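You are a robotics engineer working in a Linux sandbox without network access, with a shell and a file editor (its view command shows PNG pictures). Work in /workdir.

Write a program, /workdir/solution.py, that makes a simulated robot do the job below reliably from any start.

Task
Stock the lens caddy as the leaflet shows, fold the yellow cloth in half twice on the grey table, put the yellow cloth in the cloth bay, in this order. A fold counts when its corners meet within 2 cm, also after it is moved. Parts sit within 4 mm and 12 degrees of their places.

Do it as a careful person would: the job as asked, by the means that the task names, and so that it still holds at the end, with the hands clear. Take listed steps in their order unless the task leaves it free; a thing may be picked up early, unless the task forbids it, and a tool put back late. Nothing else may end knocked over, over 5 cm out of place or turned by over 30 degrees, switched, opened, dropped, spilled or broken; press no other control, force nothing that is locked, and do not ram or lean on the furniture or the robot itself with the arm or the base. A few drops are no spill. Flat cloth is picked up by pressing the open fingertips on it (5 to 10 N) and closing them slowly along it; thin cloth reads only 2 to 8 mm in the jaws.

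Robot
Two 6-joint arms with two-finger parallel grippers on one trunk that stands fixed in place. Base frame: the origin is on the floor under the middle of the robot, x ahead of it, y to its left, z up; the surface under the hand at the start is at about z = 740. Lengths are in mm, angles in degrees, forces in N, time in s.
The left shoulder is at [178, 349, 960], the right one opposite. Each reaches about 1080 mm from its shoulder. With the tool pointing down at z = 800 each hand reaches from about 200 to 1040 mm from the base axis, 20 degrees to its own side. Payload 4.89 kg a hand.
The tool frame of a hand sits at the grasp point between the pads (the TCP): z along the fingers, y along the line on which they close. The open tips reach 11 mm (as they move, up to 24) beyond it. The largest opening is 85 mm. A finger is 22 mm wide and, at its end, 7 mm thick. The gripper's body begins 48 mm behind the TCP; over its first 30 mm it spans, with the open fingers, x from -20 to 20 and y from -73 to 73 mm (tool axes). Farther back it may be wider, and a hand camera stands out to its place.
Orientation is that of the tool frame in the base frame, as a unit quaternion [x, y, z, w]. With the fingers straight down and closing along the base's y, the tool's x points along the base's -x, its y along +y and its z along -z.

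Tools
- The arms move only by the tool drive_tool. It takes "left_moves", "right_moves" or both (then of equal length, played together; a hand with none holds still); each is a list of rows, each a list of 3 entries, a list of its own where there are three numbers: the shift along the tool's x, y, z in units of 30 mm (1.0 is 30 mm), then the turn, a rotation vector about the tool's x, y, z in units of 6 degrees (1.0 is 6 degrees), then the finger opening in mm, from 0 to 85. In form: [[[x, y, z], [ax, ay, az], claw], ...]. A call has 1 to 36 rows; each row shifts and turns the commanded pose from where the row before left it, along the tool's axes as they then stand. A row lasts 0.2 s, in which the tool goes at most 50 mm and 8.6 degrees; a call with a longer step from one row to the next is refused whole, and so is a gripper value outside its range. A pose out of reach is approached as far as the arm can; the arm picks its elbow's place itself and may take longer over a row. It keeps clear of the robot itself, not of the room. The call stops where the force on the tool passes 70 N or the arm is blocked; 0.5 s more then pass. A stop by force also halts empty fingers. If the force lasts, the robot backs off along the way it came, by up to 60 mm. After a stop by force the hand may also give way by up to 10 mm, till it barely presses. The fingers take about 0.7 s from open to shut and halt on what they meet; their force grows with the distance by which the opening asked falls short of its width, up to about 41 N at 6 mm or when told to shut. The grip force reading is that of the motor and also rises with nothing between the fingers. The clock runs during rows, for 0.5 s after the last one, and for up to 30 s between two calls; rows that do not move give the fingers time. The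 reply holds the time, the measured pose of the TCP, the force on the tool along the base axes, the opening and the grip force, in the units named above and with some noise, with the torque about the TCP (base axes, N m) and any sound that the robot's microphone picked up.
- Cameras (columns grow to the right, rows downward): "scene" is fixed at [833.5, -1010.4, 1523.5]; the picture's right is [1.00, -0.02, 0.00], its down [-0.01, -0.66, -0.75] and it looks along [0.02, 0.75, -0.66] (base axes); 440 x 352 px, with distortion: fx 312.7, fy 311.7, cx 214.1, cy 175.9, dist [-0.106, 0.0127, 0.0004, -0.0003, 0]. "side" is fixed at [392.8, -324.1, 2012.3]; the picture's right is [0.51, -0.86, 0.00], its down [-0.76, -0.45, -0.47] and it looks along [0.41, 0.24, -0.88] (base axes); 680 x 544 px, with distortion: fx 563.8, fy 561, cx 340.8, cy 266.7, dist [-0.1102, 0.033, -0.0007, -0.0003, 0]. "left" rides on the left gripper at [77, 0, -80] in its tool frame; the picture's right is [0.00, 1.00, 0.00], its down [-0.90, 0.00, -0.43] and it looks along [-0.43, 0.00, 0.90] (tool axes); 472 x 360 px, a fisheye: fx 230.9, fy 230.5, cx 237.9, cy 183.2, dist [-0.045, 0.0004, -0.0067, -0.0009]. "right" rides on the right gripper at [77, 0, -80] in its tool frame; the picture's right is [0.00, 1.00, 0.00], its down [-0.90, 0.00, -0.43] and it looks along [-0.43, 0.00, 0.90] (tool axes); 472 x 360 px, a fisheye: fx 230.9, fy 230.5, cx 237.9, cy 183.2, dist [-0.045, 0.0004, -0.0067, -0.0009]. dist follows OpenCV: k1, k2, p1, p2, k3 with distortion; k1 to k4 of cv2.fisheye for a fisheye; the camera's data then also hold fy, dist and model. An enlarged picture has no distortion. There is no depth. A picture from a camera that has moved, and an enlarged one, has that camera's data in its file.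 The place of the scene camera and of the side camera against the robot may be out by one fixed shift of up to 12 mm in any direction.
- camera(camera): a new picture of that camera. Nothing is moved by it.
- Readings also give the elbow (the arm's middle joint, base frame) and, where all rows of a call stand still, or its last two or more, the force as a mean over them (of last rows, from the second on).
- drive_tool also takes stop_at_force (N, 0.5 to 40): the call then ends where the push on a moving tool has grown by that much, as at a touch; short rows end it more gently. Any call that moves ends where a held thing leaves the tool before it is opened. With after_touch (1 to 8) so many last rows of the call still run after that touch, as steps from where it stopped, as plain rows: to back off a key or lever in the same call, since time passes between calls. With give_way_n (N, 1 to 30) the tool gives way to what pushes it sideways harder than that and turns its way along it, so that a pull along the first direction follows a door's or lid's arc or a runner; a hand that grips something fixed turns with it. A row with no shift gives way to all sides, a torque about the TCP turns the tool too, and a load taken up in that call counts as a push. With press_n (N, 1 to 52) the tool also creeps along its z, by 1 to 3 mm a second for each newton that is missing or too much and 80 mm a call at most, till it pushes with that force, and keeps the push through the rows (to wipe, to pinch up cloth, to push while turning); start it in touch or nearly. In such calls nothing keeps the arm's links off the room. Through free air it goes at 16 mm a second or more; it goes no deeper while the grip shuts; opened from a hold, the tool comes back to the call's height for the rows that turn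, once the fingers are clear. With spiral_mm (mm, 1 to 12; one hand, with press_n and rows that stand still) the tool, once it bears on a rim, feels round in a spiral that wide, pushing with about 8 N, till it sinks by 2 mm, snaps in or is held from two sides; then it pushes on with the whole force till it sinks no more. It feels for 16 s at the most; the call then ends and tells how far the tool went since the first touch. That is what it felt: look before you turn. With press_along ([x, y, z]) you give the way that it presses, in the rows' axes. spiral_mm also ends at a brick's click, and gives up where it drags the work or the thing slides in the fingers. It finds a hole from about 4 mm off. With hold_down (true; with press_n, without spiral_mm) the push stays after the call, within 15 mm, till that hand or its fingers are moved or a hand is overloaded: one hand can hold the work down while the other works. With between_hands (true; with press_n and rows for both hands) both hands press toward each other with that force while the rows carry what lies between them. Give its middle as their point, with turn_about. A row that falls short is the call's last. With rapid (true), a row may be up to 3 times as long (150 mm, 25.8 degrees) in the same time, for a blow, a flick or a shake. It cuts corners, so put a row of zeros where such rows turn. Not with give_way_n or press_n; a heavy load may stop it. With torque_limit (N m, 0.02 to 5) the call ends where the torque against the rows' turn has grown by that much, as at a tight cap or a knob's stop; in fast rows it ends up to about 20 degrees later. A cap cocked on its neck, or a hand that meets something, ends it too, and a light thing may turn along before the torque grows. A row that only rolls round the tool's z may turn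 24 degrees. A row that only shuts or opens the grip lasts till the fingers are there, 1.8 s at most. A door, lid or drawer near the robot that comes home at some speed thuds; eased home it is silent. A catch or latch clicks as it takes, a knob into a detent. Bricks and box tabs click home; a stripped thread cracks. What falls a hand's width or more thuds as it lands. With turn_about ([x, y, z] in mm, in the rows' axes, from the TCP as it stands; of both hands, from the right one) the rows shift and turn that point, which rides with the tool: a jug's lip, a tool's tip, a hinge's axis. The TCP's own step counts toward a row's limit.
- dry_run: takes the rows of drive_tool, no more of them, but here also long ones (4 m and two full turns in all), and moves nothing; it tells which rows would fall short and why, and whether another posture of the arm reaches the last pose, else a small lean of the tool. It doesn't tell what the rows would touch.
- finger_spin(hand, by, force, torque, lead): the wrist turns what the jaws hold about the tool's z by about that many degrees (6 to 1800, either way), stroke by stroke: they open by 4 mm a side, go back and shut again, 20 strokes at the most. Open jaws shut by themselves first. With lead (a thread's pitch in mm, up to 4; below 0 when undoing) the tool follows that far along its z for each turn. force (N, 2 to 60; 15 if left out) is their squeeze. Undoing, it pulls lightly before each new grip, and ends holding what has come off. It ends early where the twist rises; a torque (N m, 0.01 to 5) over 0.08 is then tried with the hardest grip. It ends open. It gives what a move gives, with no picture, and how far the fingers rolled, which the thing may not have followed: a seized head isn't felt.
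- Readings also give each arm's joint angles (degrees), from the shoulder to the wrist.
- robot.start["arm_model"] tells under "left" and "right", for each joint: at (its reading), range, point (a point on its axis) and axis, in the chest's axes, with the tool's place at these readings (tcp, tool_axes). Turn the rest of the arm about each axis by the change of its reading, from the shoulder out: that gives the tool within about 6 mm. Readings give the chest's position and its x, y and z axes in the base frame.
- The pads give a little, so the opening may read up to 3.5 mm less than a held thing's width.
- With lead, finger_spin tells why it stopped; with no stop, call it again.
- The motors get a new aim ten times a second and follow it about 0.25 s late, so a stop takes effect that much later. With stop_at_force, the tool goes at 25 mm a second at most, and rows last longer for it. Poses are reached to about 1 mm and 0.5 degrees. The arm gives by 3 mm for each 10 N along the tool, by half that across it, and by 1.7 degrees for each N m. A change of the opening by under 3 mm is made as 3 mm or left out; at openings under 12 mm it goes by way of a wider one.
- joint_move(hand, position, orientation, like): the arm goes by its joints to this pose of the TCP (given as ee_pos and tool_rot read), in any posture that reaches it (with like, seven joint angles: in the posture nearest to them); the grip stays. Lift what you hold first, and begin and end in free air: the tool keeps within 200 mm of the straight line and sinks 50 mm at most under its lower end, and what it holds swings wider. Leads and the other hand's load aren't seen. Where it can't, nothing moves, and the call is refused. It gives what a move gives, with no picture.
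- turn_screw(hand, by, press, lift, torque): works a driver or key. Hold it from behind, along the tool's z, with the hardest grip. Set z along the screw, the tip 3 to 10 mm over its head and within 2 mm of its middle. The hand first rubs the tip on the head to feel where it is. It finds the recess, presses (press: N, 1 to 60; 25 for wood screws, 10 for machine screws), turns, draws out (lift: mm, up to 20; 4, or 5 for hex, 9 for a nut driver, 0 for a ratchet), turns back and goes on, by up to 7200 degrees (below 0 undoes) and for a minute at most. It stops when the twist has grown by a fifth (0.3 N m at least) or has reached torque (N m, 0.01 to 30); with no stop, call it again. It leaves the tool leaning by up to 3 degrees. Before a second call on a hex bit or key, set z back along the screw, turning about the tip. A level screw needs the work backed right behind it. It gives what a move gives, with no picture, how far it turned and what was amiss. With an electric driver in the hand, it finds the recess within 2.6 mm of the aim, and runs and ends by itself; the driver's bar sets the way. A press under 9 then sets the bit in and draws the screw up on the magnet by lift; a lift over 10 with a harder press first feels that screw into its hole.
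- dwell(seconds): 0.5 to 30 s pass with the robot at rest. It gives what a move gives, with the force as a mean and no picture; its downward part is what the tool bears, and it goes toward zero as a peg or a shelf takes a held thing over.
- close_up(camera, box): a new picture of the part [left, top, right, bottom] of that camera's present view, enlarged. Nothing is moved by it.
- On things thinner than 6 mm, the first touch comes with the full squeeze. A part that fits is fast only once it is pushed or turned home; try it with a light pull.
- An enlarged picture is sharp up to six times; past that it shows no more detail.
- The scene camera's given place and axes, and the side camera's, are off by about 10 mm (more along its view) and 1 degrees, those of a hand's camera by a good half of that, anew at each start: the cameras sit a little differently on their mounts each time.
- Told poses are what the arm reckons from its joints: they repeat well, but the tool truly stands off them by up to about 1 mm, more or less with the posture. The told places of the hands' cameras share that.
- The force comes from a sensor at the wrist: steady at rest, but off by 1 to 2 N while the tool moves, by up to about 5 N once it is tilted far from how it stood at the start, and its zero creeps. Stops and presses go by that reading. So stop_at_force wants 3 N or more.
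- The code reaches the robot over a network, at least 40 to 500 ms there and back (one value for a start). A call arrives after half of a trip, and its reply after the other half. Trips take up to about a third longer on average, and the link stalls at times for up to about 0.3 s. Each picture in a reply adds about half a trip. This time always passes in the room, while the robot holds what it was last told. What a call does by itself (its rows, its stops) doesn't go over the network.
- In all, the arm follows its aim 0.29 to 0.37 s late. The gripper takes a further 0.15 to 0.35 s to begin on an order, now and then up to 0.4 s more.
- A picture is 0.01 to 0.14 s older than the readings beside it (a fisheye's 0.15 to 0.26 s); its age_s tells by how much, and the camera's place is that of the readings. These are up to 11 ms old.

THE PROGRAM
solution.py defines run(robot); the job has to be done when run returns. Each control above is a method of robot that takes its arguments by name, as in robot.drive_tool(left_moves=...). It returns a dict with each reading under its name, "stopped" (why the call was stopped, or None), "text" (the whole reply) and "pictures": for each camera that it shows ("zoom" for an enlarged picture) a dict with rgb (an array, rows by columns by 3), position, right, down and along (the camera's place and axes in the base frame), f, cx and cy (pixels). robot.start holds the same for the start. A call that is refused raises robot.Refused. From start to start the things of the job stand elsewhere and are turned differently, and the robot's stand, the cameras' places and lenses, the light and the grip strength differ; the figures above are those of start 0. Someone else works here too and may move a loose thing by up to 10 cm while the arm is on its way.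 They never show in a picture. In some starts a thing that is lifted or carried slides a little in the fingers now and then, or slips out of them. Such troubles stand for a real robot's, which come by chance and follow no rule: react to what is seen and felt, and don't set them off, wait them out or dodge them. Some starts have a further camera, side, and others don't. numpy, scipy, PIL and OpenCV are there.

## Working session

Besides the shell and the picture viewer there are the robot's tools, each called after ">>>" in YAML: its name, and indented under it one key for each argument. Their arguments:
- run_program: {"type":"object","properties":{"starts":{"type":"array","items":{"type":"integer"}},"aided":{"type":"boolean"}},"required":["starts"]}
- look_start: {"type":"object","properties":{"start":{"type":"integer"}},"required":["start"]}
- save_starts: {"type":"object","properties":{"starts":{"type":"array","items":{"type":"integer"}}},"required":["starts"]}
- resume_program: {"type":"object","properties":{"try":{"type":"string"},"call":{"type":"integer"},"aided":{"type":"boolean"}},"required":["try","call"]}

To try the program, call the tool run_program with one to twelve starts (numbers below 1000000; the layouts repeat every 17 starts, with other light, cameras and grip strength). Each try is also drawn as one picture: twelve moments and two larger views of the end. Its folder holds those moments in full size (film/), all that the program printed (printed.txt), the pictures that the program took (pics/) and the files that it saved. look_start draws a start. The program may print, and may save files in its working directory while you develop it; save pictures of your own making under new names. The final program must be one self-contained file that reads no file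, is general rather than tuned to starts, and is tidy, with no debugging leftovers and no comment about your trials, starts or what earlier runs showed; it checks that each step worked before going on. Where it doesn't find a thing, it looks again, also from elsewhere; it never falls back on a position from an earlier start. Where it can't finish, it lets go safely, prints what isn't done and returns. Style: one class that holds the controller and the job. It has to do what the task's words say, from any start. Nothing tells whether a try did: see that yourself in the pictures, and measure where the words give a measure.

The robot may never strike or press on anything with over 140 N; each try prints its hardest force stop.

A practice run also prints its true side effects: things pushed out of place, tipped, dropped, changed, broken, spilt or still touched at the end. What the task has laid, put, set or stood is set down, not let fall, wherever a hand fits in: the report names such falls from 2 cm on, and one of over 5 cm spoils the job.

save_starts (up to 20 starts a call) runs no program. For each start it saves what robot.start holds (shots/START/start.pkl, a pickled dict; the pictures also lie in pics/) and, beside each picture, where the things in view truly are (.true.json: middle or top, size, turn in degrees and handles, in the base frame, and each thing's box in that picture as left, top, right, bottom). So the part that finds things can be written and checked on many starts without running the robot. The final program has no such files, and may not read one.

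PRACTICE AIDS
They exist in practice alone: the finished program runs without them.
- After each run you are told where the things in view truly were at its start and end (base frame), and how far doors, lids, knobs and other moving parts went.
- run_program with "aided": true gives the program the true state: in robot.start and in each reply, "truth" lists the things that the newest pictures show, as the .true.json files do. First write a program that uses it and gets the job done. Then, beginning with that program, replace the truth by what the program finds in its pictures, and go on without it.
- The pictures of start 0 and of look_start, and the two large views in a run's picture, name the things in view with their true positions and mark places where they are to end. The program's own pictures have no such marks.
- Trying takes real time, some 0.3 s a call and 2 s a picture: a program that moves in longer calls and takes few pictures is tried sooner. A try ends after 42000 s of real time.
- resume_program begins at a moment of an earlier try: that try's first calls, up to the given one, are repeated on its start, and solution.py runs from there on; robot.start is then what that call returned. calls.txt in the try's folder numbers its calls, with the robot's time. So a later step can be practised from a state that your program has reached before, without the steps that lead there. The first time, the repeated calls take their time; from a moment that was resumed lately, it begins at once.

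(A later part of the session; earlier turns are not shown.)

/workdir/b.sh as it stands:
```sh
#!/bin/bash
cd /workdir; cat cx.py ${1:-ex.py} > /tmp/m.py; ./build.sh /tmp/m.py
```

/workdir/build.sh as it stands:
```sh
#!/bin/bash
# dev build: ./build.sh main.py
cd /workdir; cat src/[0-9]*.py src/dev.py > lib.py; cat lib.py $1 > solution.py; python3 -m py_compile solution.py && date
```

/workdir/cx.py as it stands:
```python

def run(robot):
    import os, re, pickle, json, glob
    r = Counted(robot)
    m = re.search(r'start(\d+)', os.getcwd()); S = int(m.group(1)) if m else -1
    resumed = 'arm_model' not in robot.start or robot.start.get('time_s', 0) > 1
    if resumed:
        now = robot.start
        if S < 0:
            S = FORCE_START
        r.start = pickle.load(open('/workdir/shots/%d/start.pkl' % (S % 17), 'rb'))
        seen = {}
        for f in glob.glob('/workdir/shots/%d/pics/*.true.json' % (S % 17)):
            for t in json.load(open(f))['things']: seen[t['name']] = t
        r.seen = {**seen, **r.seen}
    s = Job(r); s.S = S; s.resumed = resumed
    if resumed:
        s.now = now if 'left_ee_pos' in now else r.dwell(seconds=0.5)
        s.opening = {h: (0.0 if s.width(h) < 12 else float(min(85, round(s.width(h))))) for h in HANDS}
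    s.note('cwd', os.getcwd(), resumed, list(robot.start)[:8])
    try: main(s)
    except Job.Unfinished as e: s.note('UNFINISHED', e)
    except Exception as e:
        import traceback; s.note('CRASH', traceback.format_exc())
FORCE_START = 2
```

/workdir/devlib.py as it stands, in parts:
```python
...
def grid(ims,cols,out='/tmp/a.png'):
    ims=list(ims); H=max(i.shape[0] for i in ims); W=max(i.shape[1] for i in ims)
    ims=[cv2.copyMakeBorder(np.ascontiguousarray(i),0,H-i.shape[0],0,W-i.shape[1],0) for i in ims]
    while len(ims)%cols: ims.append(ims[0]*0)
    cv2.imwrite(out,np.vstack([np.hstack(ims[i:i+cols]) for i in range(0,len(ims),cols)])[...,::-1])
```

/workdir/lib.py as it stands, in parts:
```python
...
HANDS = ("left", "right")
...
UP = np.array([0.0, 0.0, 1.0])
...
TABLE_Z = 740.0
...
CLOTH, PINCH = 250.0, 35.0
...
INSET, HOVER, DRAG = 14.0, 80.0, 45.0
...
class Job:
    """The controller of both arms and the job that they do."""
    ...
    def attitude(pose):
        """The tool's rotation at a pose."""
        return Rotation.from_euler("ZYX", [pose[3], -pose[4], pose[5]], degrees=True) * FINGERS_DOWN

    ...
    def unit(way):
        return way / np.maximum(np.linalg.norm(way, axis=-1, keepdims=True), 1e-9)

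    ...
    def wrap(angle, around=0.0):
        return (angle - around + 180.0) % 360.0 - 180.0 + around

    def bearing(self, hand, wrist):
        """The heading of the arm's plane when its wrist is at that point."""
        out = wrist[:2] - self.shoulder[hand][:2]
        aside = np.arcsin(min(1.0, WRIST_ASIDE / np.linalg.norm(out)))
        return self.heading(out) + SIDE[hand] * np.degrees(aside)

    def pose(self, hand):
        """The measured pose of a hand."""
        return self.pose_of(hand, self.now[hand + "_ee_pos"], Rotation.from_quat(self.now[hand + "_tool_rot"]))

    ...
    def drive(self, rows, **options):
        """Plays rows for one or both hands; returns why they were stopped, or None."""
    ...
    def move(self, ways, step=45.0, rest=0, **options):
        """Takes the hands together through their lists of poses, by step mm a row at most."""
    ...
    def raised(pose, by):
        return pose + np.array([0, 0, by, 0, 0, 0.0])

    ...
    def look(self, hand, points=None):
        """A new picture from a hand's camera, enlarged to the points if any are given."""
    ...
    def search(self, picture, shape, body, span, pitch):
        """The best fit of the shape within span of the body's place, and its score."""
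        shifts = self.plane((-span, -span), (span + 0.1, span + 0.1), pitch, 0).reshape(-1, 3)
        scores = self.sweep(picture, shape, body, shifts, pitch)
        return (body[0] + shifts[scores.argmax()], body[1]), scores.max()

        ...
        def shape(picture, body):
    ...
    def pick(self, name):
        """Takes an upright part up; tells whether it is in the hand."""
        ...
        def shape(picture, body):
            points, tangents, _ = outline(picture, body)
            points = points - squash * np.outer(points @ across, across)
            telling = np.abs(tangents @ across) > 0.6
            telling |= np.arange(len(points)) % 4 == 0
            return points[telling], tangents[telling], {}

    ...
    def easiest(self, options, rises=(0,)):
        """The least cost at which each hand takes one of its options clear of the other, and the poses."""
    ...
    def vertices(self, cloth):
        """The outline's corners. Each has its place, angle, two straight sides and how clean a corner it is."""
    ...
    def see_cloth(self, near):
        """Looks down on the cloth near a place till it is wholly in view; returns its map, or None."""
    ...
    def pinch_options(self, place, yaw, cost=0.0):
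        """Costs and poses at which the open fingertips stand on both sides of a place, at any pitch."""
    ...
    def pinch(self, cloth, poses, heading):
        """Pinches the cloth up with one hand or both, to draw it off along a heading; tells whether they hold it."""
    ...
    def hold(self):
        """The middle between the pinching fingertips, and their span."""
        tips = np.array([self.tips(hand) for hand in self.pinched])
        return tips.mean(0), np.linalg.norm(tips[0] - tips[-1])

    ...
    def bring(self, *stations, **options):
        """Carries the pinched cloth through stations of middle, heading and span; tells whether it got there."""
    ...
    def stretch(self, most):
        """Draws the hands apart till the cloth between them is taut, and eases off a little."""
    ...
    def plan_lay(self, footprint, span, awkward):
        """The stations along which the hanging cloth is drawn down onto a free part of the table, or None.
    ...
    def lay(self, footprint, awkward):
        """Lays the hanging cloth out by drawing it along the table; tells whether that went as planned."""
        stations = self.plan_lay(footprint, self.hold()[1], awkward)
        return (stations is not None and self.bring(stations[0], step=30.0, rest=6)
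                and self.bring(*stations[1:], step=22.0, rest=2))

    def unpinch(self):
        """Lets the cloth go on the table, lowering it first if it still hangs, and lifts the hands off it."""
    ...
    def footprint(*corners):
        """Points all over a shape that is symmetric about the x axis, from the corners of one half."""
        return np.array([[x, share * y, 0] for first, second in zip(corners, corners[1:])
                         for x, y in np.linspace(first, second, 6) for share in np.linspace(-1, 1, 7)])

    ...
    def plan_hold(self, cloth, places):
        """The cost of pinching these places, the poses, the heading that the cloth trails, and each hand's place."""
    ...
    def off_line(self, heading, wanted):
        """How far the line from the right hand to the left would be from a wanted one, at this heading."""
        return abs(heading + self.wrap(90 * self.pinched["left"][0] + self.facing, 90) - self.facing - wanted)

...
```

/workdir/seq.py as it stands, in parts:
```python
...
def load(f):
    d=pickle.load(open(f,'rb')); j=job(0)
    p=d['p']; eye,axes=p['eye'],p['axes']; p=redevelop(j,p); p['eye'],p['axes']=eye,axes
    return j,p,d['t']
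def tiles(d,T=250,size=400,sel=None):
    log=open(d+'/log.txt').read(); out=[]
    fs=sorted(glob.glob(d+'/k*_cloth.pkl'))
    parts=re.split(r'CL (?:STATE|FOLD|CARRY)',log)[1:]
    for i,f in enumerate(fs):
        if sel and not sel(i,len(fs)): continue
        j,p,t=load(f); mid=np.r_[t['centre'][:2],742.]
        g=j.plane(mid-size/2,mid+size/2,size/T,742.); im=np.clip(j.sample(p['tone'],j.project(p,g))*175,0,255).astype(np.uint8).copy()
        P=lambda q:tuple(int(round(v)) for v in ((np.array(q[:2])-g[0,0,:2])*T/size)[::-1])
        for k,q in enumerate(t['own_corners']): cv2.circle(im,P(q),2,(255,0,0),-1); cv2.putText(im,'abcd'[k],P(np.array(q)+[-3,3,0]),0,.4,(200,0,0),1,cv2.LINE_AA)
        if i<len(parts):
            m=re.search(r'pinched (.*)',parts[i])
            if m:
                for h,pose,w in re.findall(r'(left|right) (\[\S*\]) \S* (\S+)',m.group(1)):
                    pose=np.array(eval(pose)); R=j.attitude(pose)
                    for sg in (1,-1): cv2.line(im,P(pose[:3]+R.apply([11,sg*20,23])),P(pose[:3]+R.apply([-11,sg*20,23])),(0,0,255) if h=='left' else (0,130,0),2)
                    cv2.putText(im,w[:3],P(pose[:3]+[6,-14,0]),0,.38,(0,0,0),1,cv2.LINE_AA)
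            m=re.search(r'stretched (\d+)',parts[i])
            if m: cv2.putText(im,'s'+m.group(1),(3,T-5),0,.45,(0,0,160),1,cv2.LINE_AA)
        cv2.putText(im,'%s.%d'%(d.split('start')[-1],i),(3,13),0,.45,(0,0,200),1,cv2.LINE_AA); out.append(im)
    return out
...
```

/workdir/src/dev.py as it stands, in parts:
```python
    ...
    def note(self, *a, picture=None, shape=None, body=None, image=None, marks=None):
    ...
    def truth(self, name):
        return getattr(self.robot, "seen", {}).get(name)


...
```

View /tmp/a.png

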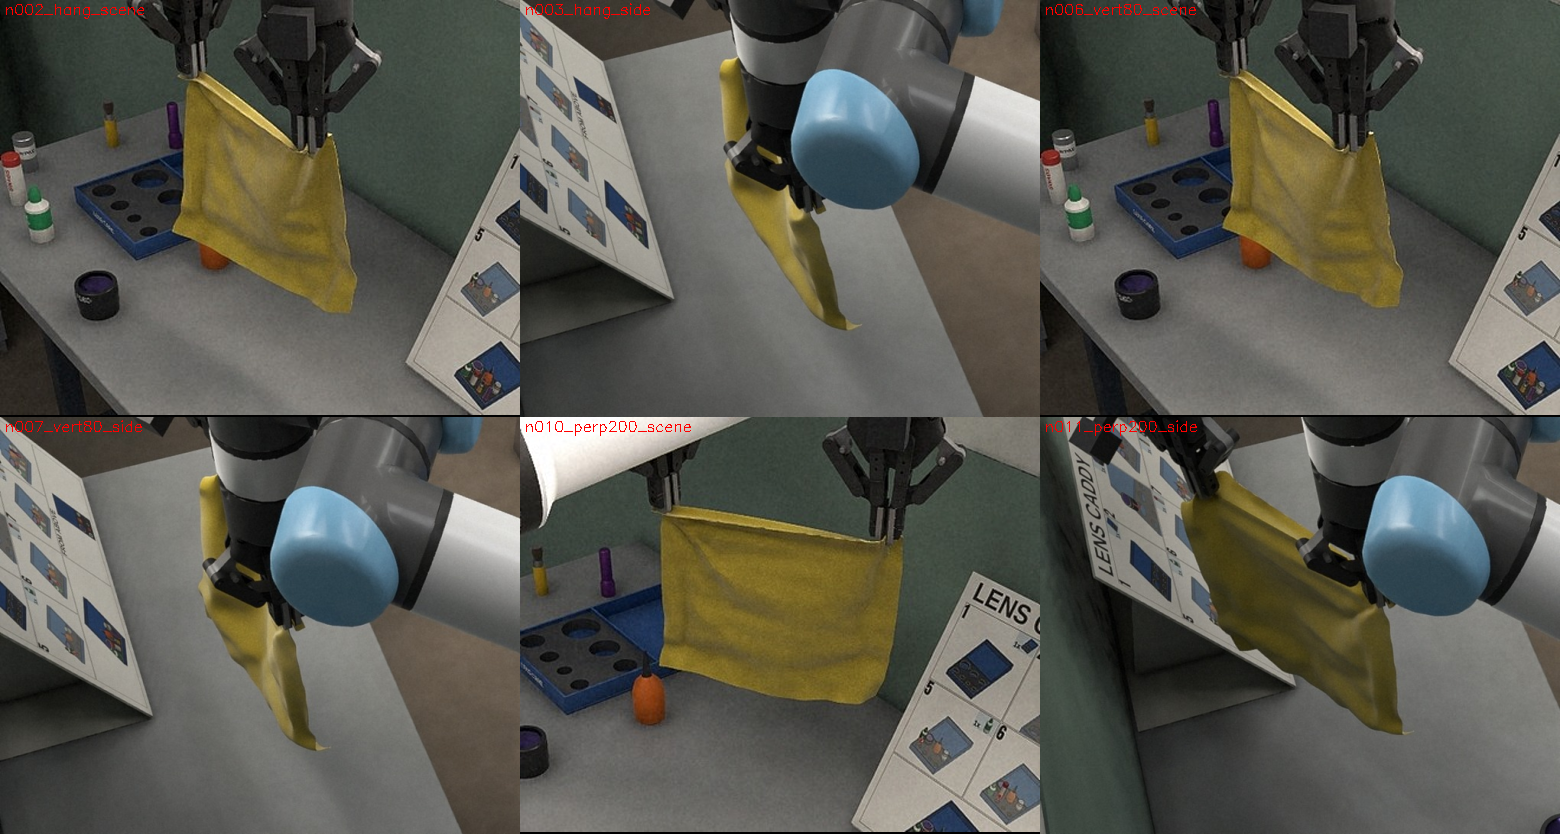

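```bash
cd /workdir && python3 - <<'EOF'
import cv2,numpy as np
a=cv2.imread('runs/018_start2/n002_hang_scene.jpg'); b=cv2.imread('runs/018_start2/n010_perp200_scene.jpg'); print(a.shape,b.shape)
def crop(a):
    h=cv2.cvtColor(a,cv2.COLOR_BGR2HSV); m=((h[...,0]>20)&(h[...,0]<32)&(h[...,1]>150)).astype(np.uint8); n,l,st,_=cv2.connectedComponentsWithStats(m); x,y,w,hh,_=st[1+st[1:,4].argmax()]
    c=a[max(0,y-10):y+hh+10,max(0,x-10):x+w+10]; c=cv2.resize(c,None,fx=640/max(c.shape),fy=640/max(c.shape),interpolation=cv2.INTER_CUBIC); c=np.clip((c.astype(float)-20)*1.5,0,255).astype(np.uint8)
    return cv2.copyMakeBorder(c,0,640-c.shape[0],0,640-c.shape[1],0)
import sys; sys.argv=['']
from seq import *
t=tiles('runs/018_start2',640,340)[0][...,::-1]
cv2.imwrite('/tmp/a.png',np.hstack([t,crop(a),crop(b)]))
EOF
```

```text
(351, 440, 3) (351, 440, 3)
```

View /tmp/a.png

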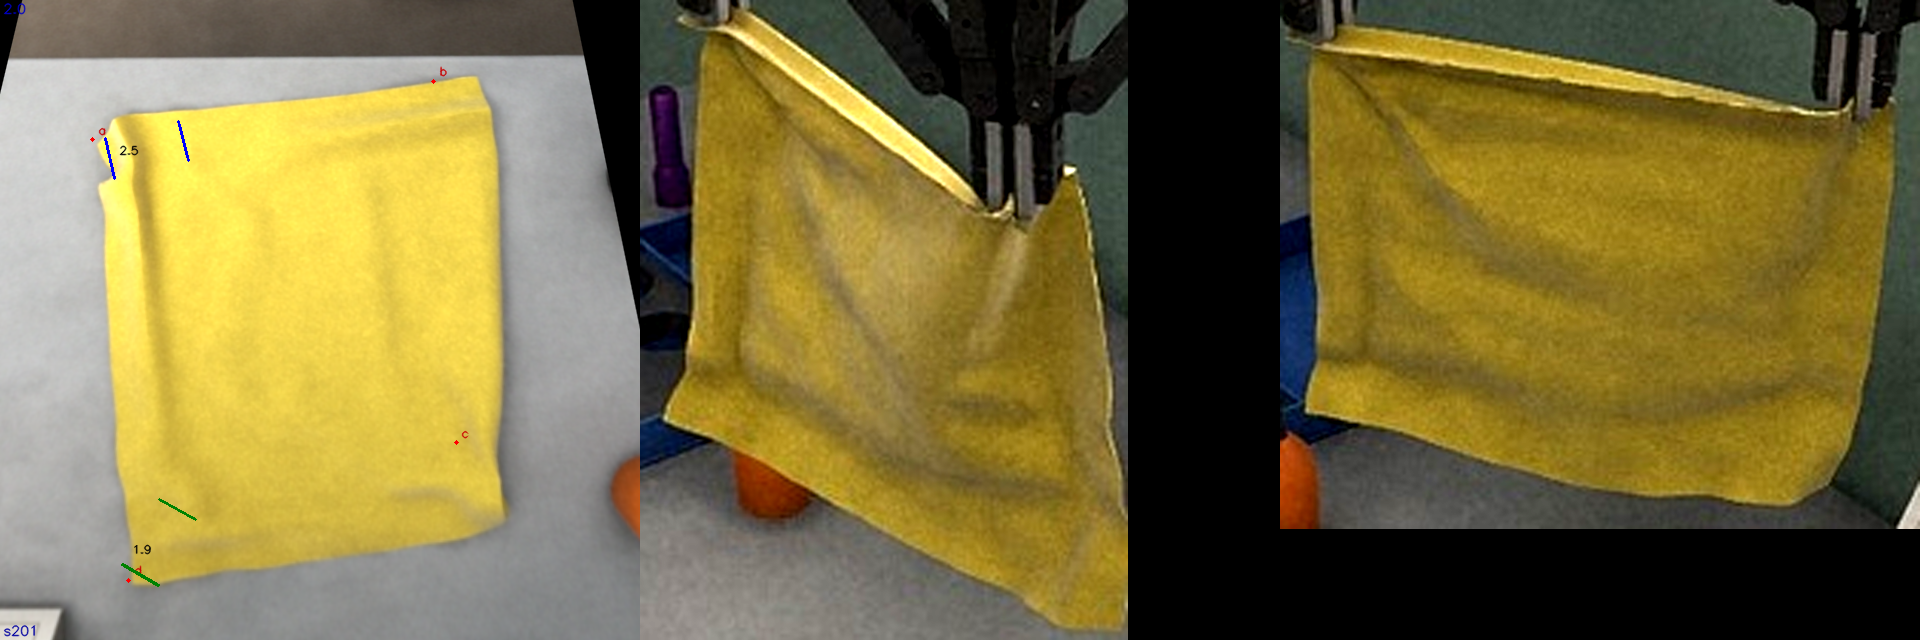

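```bash
cd /workdir && python3 seq.py 014 7 1 7 10 14 && cp /tmp/a.png /tmp/b.png && python3 seq.py 014 8 0 4 2 8
```

```text
(no output)
```

View /tmp/b.png

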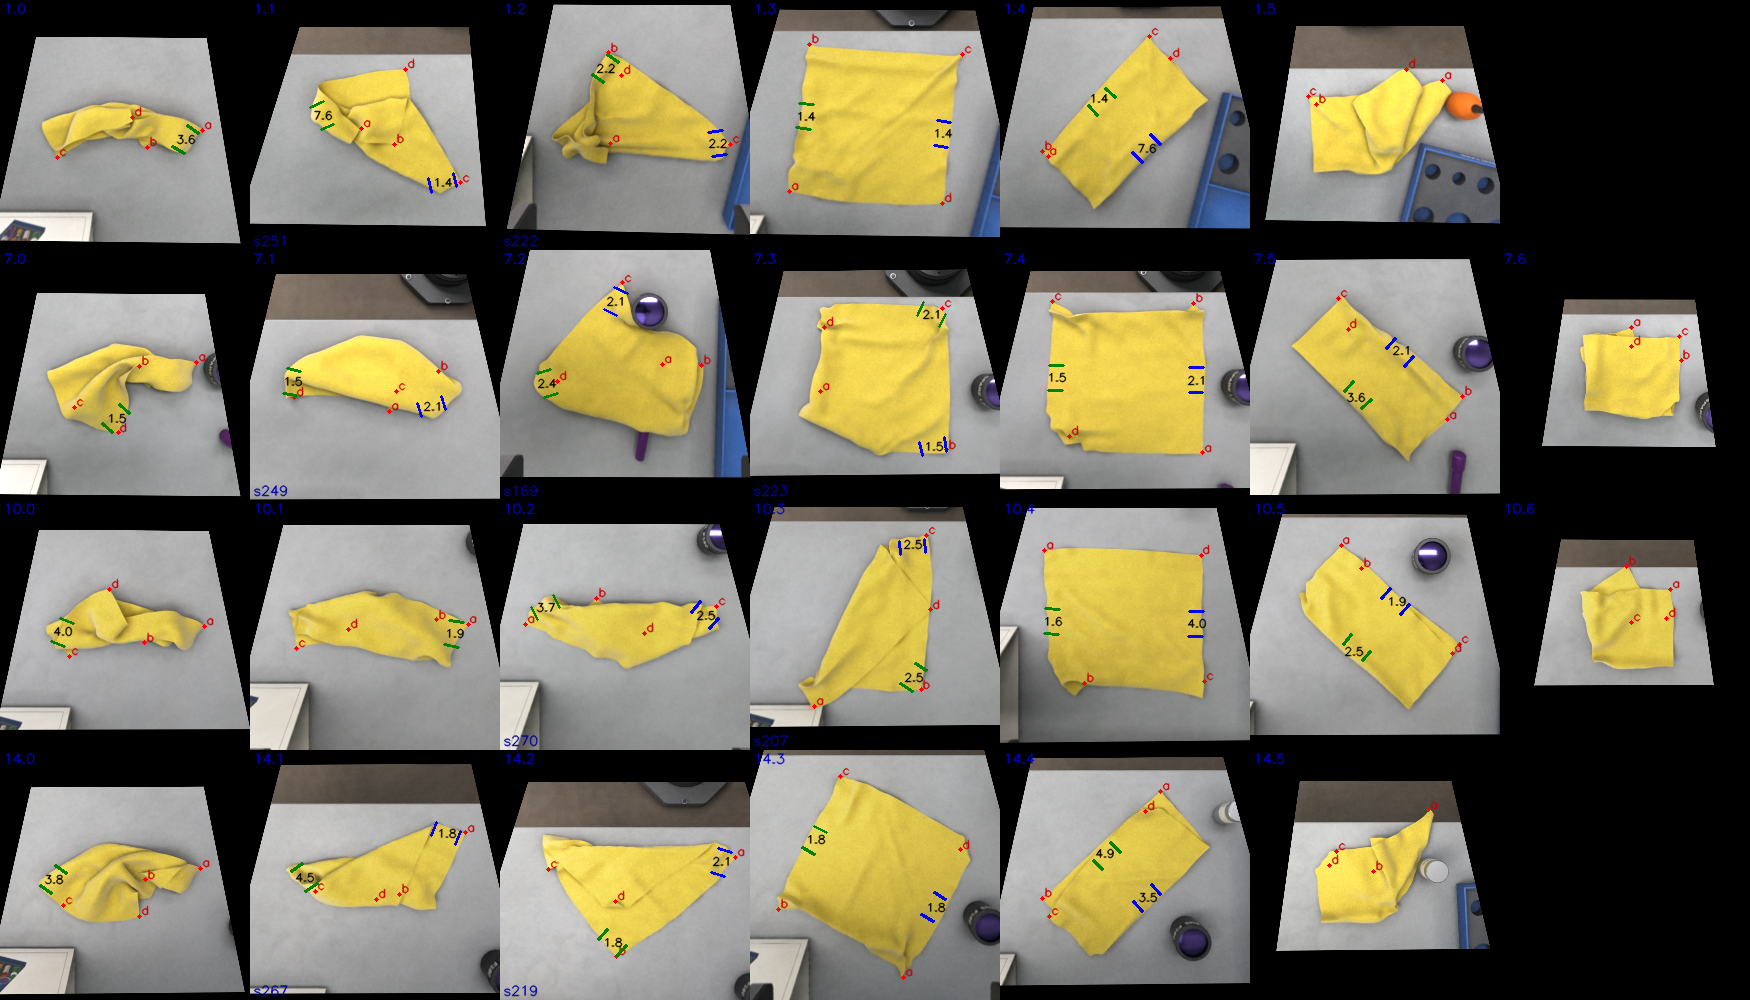

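View /tmp/a.png

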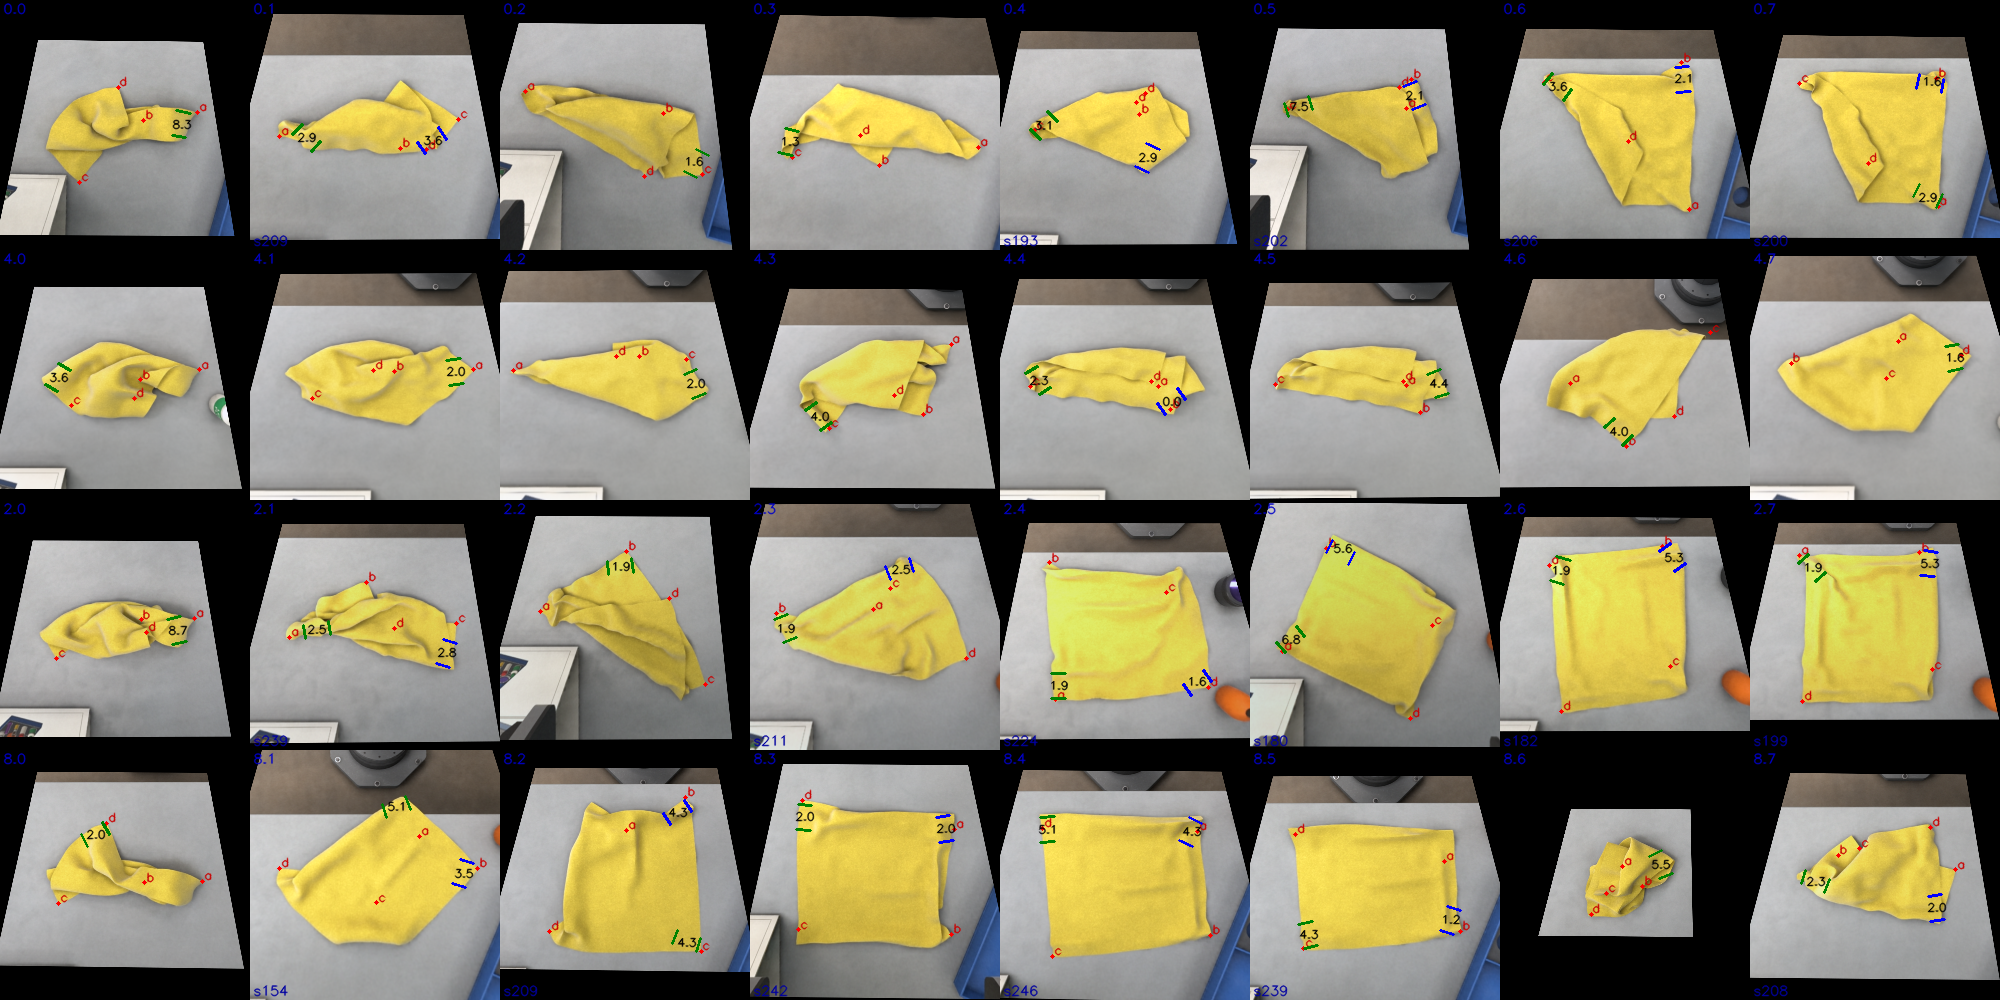

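```bash
cd /workdir && cat >> src/dev.py <<'EOF'
def _tq(s): return np.array(s.truth('yellow cloth')['own_corners'], float)
def _shake(s, way, amp, n, rows=1):
    out = {}
    for h in s.pinched:
        d = s.attitude(s.pose(h)).inv().apply(np.array(way, float) * amp) / 30
        row = lambda k: [(k * d / rows).tolist(), [0, 0, 0], 0.0]
        out[h] = [row(.5)] * rows + ([row(-1)] * rows + [row(1)] * rows) * n + [row(-.5)] * rows + [row(0)] * 6
    s.drive(out, rapid=True)
def _flip(s):
    s.facing += 180; s.pinched = {h: (-side, tw - 180) for h, (side, tw) in s.pinched.items()}
def _view(s, tag):
    c = s.see_cloth(np.array(s.truth('yellow cloth')['centre'])); return c, s.cl('STATE ' + tag)
Job.tq, Job.dev_shake, Job.dev_flip, Job.view = _tq, _shake, _flip, _view
EOF
cat > e2.py <<'EOF'
def main(s):
    s.dev_setup(); s.unshifted = lambda *a: True
    cloth, q = s.view('0')
    cost, poses, heading, pl = s.plan_hold(cloth, [q[0, :2], q[3, :2]])
    s.pinch(cloth, poses, heading)
    middle, span = s.hold()
    over = np.r_[(middle[:2] + cloth["middle"][:2]) / 2, TABLE_Z + 1.2 * CLOTH]
    square = min(heading + np.arange(-180, 181, 5), key=lambda heading: s.off_line(heading, 90))
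    s.bring((over - 100 * UP, heading, span), (over, square, span), step=30.0, rest=3); s.cl('up')
    s.dev_flip()
    s.lay(s.footprint((25, 130), (-235, 130), (-290, 20)), lambda heading: s.off_line(heading, 90) / 3)
    s.cl('laid'); s.shot('laid', s.truth('yellow cloth')['centre'], 380)
    s.unpinch()
    cloth, q = s.view('1'); s.shot('free', s.truth('yellow cloth')['centre'], 380)
EOF
./b.sh e2.py
```

```text
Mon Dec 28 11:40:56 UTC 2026
```

>>> resume_program:
  try: "014_start2"
  call: 154
  aided: true

```text
start 2: the program ran to its end; ended at 417 s after 24 calls; force stops 0; side effects: none; picture: runs/019_start2/film.png
truly, at the start (base frame, mm): lens caddy middle [814.0, 152.0, 754.0], turned -91.0 degrees; spare lens middle [566.0, 1.0, 761.0], turned -147.0 degrees; air blower middle [735.0, -4.0, 789.0], turned 119.0 degrees; wipes tin middle [647.0, 381.0, 768.0], turned -11.0 degrees; lens fluid bottle middle [581.0, 194.0, 780.0], turned -120.0 degrees; swab tube middle [595.0, 300.0, 778.0], turned -64.0 degrees; lens brush middle [785.0, 368.0, 778.0], turned -169.0 degrees; inspection torch middle [861.0, 303.0, 777.0], turned -105.0 degrees; yellow cloth middle [665.0, -258.0, 756.0], its own corners [[654.0, -147.0, 743.0], [656.0, -233.0, 741.0], [717.0, -368.0, 743.0], [676.0, -225.0, 764.0]], 25% lying open; grey table top [749.0, -155.0, 740.0], turned -90.0 degrees; cloth bay top [883.0, 150.0, 744.0], turned -91.0 degrees; leaflet middle [893.0, -525.0, 873.0], turned -90.0 degrees
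truly, at the end (base frame, mm): lens caddy middle [814.0, 152.0, 754.0], turned -91.0 degrees; spare lens middle [566.0, 1.0, 761.0], turned -147.0 degrees; air blower middle [735.0, -4.0, 789.0], turned 119.0 degrees; wipes tin middle [647.0, 381.0, 768.0], turned -11.0 degrees; lens fluid bottle middle [581.0, 194.0, 780.0], turned -120.0 degrees; swab tube middle [595.0, 300.0, 778.0], turned -64.0 degrees; lens brush middle [785.0, 368.0, 778.0], turned -169.0 degrees; inspection torch middle [861.0, 303.0, 777.0], turned -105.0 degrees; yellow cloth middle [718.0, -230.0, 745.0], its own corners [[822.0, -182.0, 742.0], [720.0, -64.0, 757.0], [563.0, -255.0, 741.0], [703.0, -359.0, 764.0]], 71% lying open; grey table top [749.0, -155.0, 740.0], turned -90.0 degrees; cloth bay top [883.0, 150.0, 744.0], turned -91.0 degrees; leaflet middle [893.0, -525.0, 873.0], turned -90.0 degrees
```

```bash
cd /workdir; cat runs/019_start2/log.txt | cut -c1-220; cat > v.py <<'EOF'
# v.py RUN_startS cols size : cloth tiles + jpgs in order
from seq import *
d='runs/'+sys.argv[1]; cols=int(sys.argv[2]); T=int(sys.argv[3]); pat=sys.argv[4] if len(sys.argv)>4 else ''
ts=tiles(d,T,380); fs=sorted(glob.glob(d+'/k*_cloth.pkl')); items=[(os.path.basename(f)[1:4],t) for f,t in zip(fs,ts)]
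for f in sorted(glob.glob(d+'/n*.jpg')):
    if not re.search(pat,os.path.basename(f)): continue
    im=cv2.imread(f)[...,::-1]; k=T/max(im.shape); im=cv2.resize(im,None,fx=k,fy=k,interpolation=cv2.INTER_CUBIC)
    cv2.putText(im,os.path.basename(f)[1:-4],(3,13),0,.45,(255,0,0),1,cv2.LINE_AA); items.append((os.path.basename(f)[1:4],im))
grid([i for _,i in sorted(items,key=lambda x:x[0])],cols)
EOF
python3 v.py 019_start2 3 520
```

```text
    0  361.9 c0  cwd /workdir/runs/019_start2 True ['stopped', 'text', 'time_s', 'left_ee_pos', 'left_tool_rot', 'left_force', 'left_moment', 'left_gripper_width']
    4  363.7 c3  CL STATE 0 [[549, -297, 741], [518, -116, 741], [710, -104, 741], [783, -278, 745]] 763.00 0.78 sides [235.0,184.0,192.0,189.0] diag [251.0,311.0]
   51  383.3 c9  pinched left [550.3,-269.2,766.1,12.8,8.5,-0.1] [0.7,-0.3,1.6] 2.50 right [763.5,-261.4,764.9,-119.2,0.2,0.1] [0.5,0.6,0.7] 1.90
   92  389.8 c11  CL up [[642, -112, 1040], [631, -96, 863], [683, -325, 837], [652, -339, 1033]] 1052.00 0.16 sides [227.0,178.0,236.0,199.0] diag [297.0,297.0]
   92  389.8 c11  lay plan 36.94 (array([ 795., -248.,  746.]), np.float64(-30.0), np.float64(204.97671879713084))
  155  399.9 c13  CL laid [[840, -151, 743], [706, -50, 757], [579, -263, 741], [742, -351, 741]] 761.00 0.69 sides [223.0,168.0,249.0,185.0] diag [284.0,304.0]
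  156  399.9 c14 n002 laid_scene
  157  399.9 c15 n003 laid_side
  198  416.3 c22  CL STATE 1 [[822, -182, 742], [720, -64, 757], [563, -255, 741], [703, -359, 764]] 775.00 0.71 sides [214.0,157.0,248.0,176.0] diag [269.0,296.0]
  199  416.3 c23 n005 free_scene
  199  416.3 c24 n006 free_side
```

View /tmp/a.png

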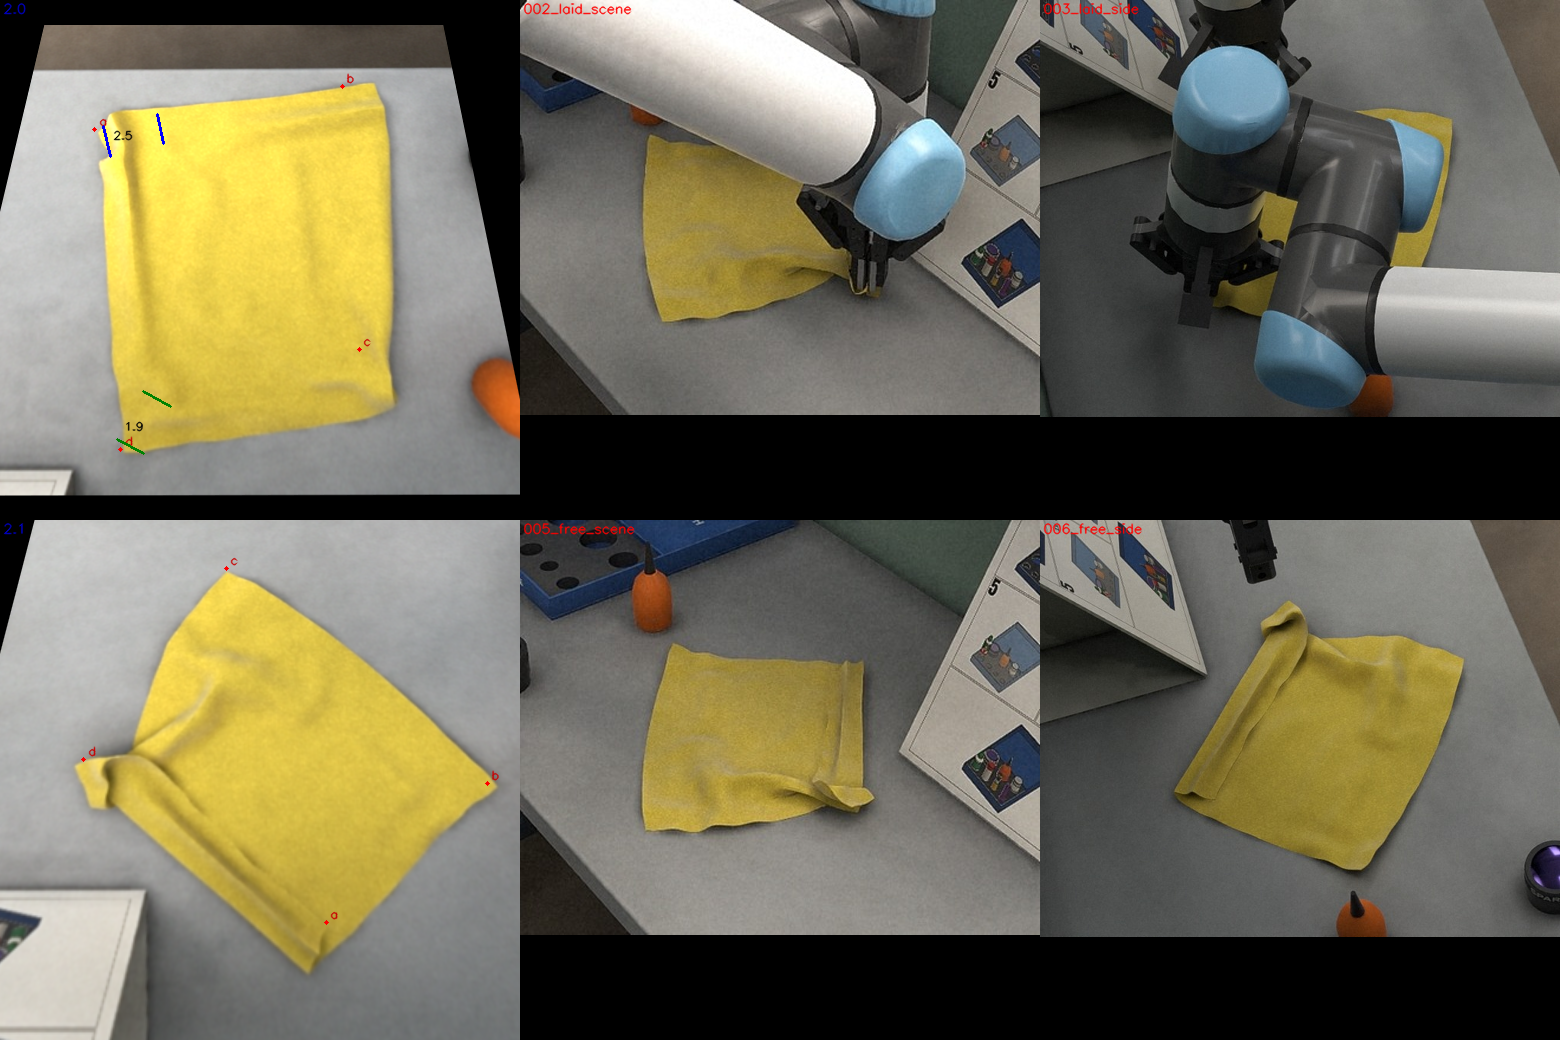

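```bash
cd /workdir
cat >> src/dev.py <<'EOF'
KEEP = 'pinched facing opening mount skews grey table caddy parts stocked free clutter heap'.split()
def _save(s, **more):
    import pickle
    pickle.dump({**{k: getattr(s, k) for k in KEEP}, **more}, open('state_%.1f.pkl' % s.now['time_s'], 'wb')); s.note('SAVED')
def _load(s):
    import pickle, glob
    fs = sorted(f for dt in (0, -.1, -.2, -.3, -.4, -.5, -.6, -.7, -.8, -.9, -1.0) for f in glob.glob('/workdir/runs/*_start%d/state_%.1f.pkl' % (s.S, s.robot.t0 + dt)))
    if not fs: return False
    for k, v in pickle.load(open(fs[-1], 'rb')).items(): setattr(s, k, v)
    s.note('LOADED', fs[-1]); return True
Job.save, Job.load = _save, _load
def _p2(s, hand, corner, inward, d=30.0):
    place = corner + d * inward
    yaws = s.wrap(s.heading(inward) + np.array([0, 180]), s.bearing(hand, place))
    return [o for yaw, c in zip(yaws, (0, 3)) for o in s.pinch_options(place, yaw, c)]
Job.p2 = _p2
EOF
sed -i "s/        now = robot.start$/        now = robot.start; r.t0 = now.get('time_s', 0)/" cx.py
cat > e3.py <<'EOF'
def main(s):
    s.dev_setup(); s.unshifted = lambda *a: True
    cloth, q = s.view('0')
    V = s.vertices(cloth); pick = [min(V, key=lambda v: np.linalg.norm(v['place'] - q[i, :2])) for i in (1, 2)]
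    pick.sort(key=lambda v: -v['place'][1])
    opts = {h: s.p2(h, v['place'], s.unit(v['ways'][0] + v['ways'][1])) for h, v in zip(HANDS, pick)}
    cost, poses = s.easiest(opts, (0, HOVER)); s.note(cost, poses)
    line = s.unit(poses['left'][:2] - poses['right'][:2]); way = (pick[0]['place'] + pick[1]['place']) / 2 - cloth['middle'][:2]
    heading = s.heading(way - (way @ line) * line)
    s.pinch(cloth, poses, heading)
    middle, span = s.hold()
    over = np.r_[(middle[:2] + cloth["middle"][:2]) / 2, TABLE_Z + 1.2 * CLOTH]
    square = min(heading + np.arange(-180, 181, 5), key=lambda heading: s.off_line(heading, 90))
    s.bring((over - 100 * UP, heading, span), (over, square, span), step=30.0, rest=3); s.cl('up')
    s.stretch(1.3 * CLOTH); s.cl('stretched'); s.shot('hang', s.hold()[0] - 120 * UP, 420)
    s.save()
    st = s.plan_lay(s.footprint((25, 130), (-235, 130), (-290, 20)), s.hold()[1], lambda heading: s.off_line(heading, 90) / 3)
    s.bring(st[0], step=30.0, rest=6); s.cl('over')
    s.bring(st[1], (st[3][0] + 16 * UP, *st[3][1:]), step=22.0, rest=2)
    s.cl('laid'); s.shot('laid', s.truth('yellow cloth')['centre'], 380)
    s.robot.dwell(seconds=0.5); s.now = s.robot.dwell(seconds=0.5); s.save()
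    for h in HANDS: s.note(h, picture=s.look(h))
    s.move({h: [s.raised(s.pose(h), -19)] for h in HANDS}, step=5.0)
    rows = [[[0, 0, 0], [0, 0, 0], float(o)] for o in np.r_[0, 0, 0, 0, np.arange(12, 45, 4), 44]]
    s.opening = {h: 44.0 for h in HANDS}
    s.drive({h: rows for h in HANDS}, press_n=4); s.cl('opened')
    for h in HANDS: s.note(h, s.pose(h), picture=s.look(h))
    s.pinched = {}
    s.move({h: [s.raised(s.pose(h), 60)] for h in HANDS}, step=10.0)
    s.view('1'); s.shot('free', s.truth('yellow cloth')['centre'], 380); s.save()
EOF
./b.sh e3.py; tail -4 runs/019_start2/calls.txt
```

```text
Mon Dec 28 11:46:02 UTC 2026
175 416.4 s camera
176 416.6 s close_up
177 416.8 s close_up
178 416.9 s close_up
```

>>> resume_program:
  try: "019_start2"
  call: 174
  aided: true

```text
start 2: the program ran to its end; ended at 472 s after 34 calls; force stops 0; side effects: none; picture: runs/020_start2/film.png
truly, at the start (base frame, mm): lens caddy middle [814.0, 152.0, 754.0], turned -91.0 degrees; spare lens middle [566.0, 1.0, 761.0], turned -147.0 degrees; air blower middle [735.0, -4.0, 789.0], turned 119.0 degrees; wipes tin middle [647.0, 381.0, 768.0], turned -11.0 degrees; lens fluid bottle middle [581.0, 194.0, 780.0], turned -120.0 degrees; swab tube middle [595.0, 300.0, 778.0], turned -64.0 degrees; lens brush middle [785.0, 368.0, 778.0], turned -169.0 degrees; inspection torch middle [861.0, 303.0, 777.0], turned -105.0 degrees; yellow cloth middle [665.0, -258.0, 756.0], its own corners [[654.0, -147.0, 743.0], [656.0, -233.0, 741.0], [717.0, -368.0, 743.0], [676.0, -225.0, 764.0]], 25% lying open; grey table top [749.0, -155.0, 740.0], turned -90.0 degrees; cloth bay top [883.0, 150.0, 744.0], turned -91.0 degrees; leaflet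 middle [893.0, -525.0, 873.0], turned -90.0 degrees
truly, at the end (base frame, mm): lens caddy middle [814.0, 152.0, 754.0], turned -91.0 degrees; spare lens middle [566.0, 1.0, 761.0], turned -147.0 degrees; air blower middle [735.0, -4.0, 789.0], turned 119.0 degrees; wipes tin middle [647.0, 381.0, 768.0], turned -11.0 degrees; lens fluid bottle middle [581.0, 194.0, 780.0], turned -120.0 degrees; swab tube middle [595.0, 300.0, 778.0], turned -64.0 degrees; lens brush middle [785.0, 368.0, 778.0], turned -169.0 degrees; inspection torch middle [861.0, 303.0, 777.0], turned -105.0 degrees; yellow cloth middle [628.0, -197.0, 743.0], its own corners [[737.0, -81.0, 741.0], [497.0, -84.0, 745.0], [514.0, -325.0, 741.0], [727.0, -303.0, 741.0]], 87% lying open; grey table top [749.0, -155.0, 740.0], turned -90.0 degrees; cloth bay top [883.0, 150.0, 744.0], turned -91.0 degrees
```

```bash
cd /workdir; cat runs/020_start2/log.txt | cut -c1-220; python3 v.py 020_start2 4 480
```

```text
    0  416.3 c0  cwd /workdir/runs/020_start2 True ['stopped', 'text', 'time_s', 'left_ee_pos', 'left_tool_rot', 'left_force', 'left_mean force', 'left_moment']
    4  418.1 c3  CL STATE 0 [[822, -182, 742], [720, -64, 757], [563, -255, 741], [703, -359, 764]] 775.00 0.71 sides [214.0,157.0,248.0,176.0] diag [269.0,296.0]
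    4  418.1 c3  3.00 {'left': array([721.04693602, -88.76515175, 764.2       ,  88.08251755,
         0.        ,   0.        ]), 'right': array([ 596.77790894, -248.71281653,  764.2       ,   10.3087285 ,
          0.        ,    0.        ])}
   33  435.0 c9  pinched left [721.3,-89.5,765.2,88.3,-0.4,-0.2] [0.3,-0.7,1.0] 0.90 right [598.0,-248.2,765.0,10.2,0.5,0.2] [1.2,0.5,0.8] 1.60
   54  440.5 c11  CL up [[703, -98, 839], [661, -82, 1020], [661, -314, 1045], [688, -303, 849]] 1049.00 0.20 sides [206.0,186.0,233.0,198.0] diag [301.0,281.0]
   60  442.5 c12  stop stopped in row 7 (left hand): the force on the tool changed by as much as was asked; the commanded pose now li
   60  442.5 c12  stretched 222.35 [-0.2, -1.5, -0.4] [-0.2, 2.3, -0.2] 0.90 1.60
   65  443.9 c13  CL stretched [[694, -108, 836], [657, -90, 1014], [662, -321, 1045], [693, -307, 850]] 1050.00 0.18 sides [199.0,183.0,233.0,198.0] diag [300.0,274.0]
   66  443.9 c14 n002 hang_scene
   67  443.9 c15 n003 hang_side
   67  443.9 c15  SAVED
   67  443.9 c15  lay plan 53.01 (array([ 543., -188.,  746.]), np.float64(180.0), np.float64(215.22624353358887))
   80  447.7 c16  CL over [[879, -98, 847], [860, -88, 1019], [848, -317, 1046], [888, -297, 853]] 1054.00 0.18 sides [199.0,173.0,231.0,198.0] diag [298.0,268.0]
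  103  453.7 c17  CL laid [[745, -89, 741], [517, -83, 743], [514, -318, 766], [722, -308, 741]] 776.00 0.80 sides [220.0,228.0,236.0,210.0] diag [326.0,304.0]
  104  453.7 c18 n004 laid_scene
  105  453.7 c19 n005 laid_side
  112  455.9 c21  SAVED
  113  455.9 c22 n006 left
  115  455.9 c23 n007 right
  137  461.6 c25  CL opened [[737, -81, 741], [494, -84, 742], [514, -322, 741], [727, -303, 741]] 758.00 0.86 sides [222.0,243.0,239.0,214.0] diag [328.0,320.0]
  138  461.6 c26 n008 left [543.7,-80.4,763.3,105.2,-0.0,0.0]
  139  461.6 c27 n009 right [542.6,-295.5,763.0,48.0,-0.1,0.0]
  154  471.3 c32  CL STATE 1 [[737, -81, 741], [497, -84, 745], [514, -325, 741], [727, -303, 741]] 758.00 0.87 sides [222.0,240.0,242.0,214.0] diag [331.0,318.0]
  155  471.3 c33 n011 free_scene
  156  471.3 c34 n012 free_side
  156  471.3 c34  SAVED
```

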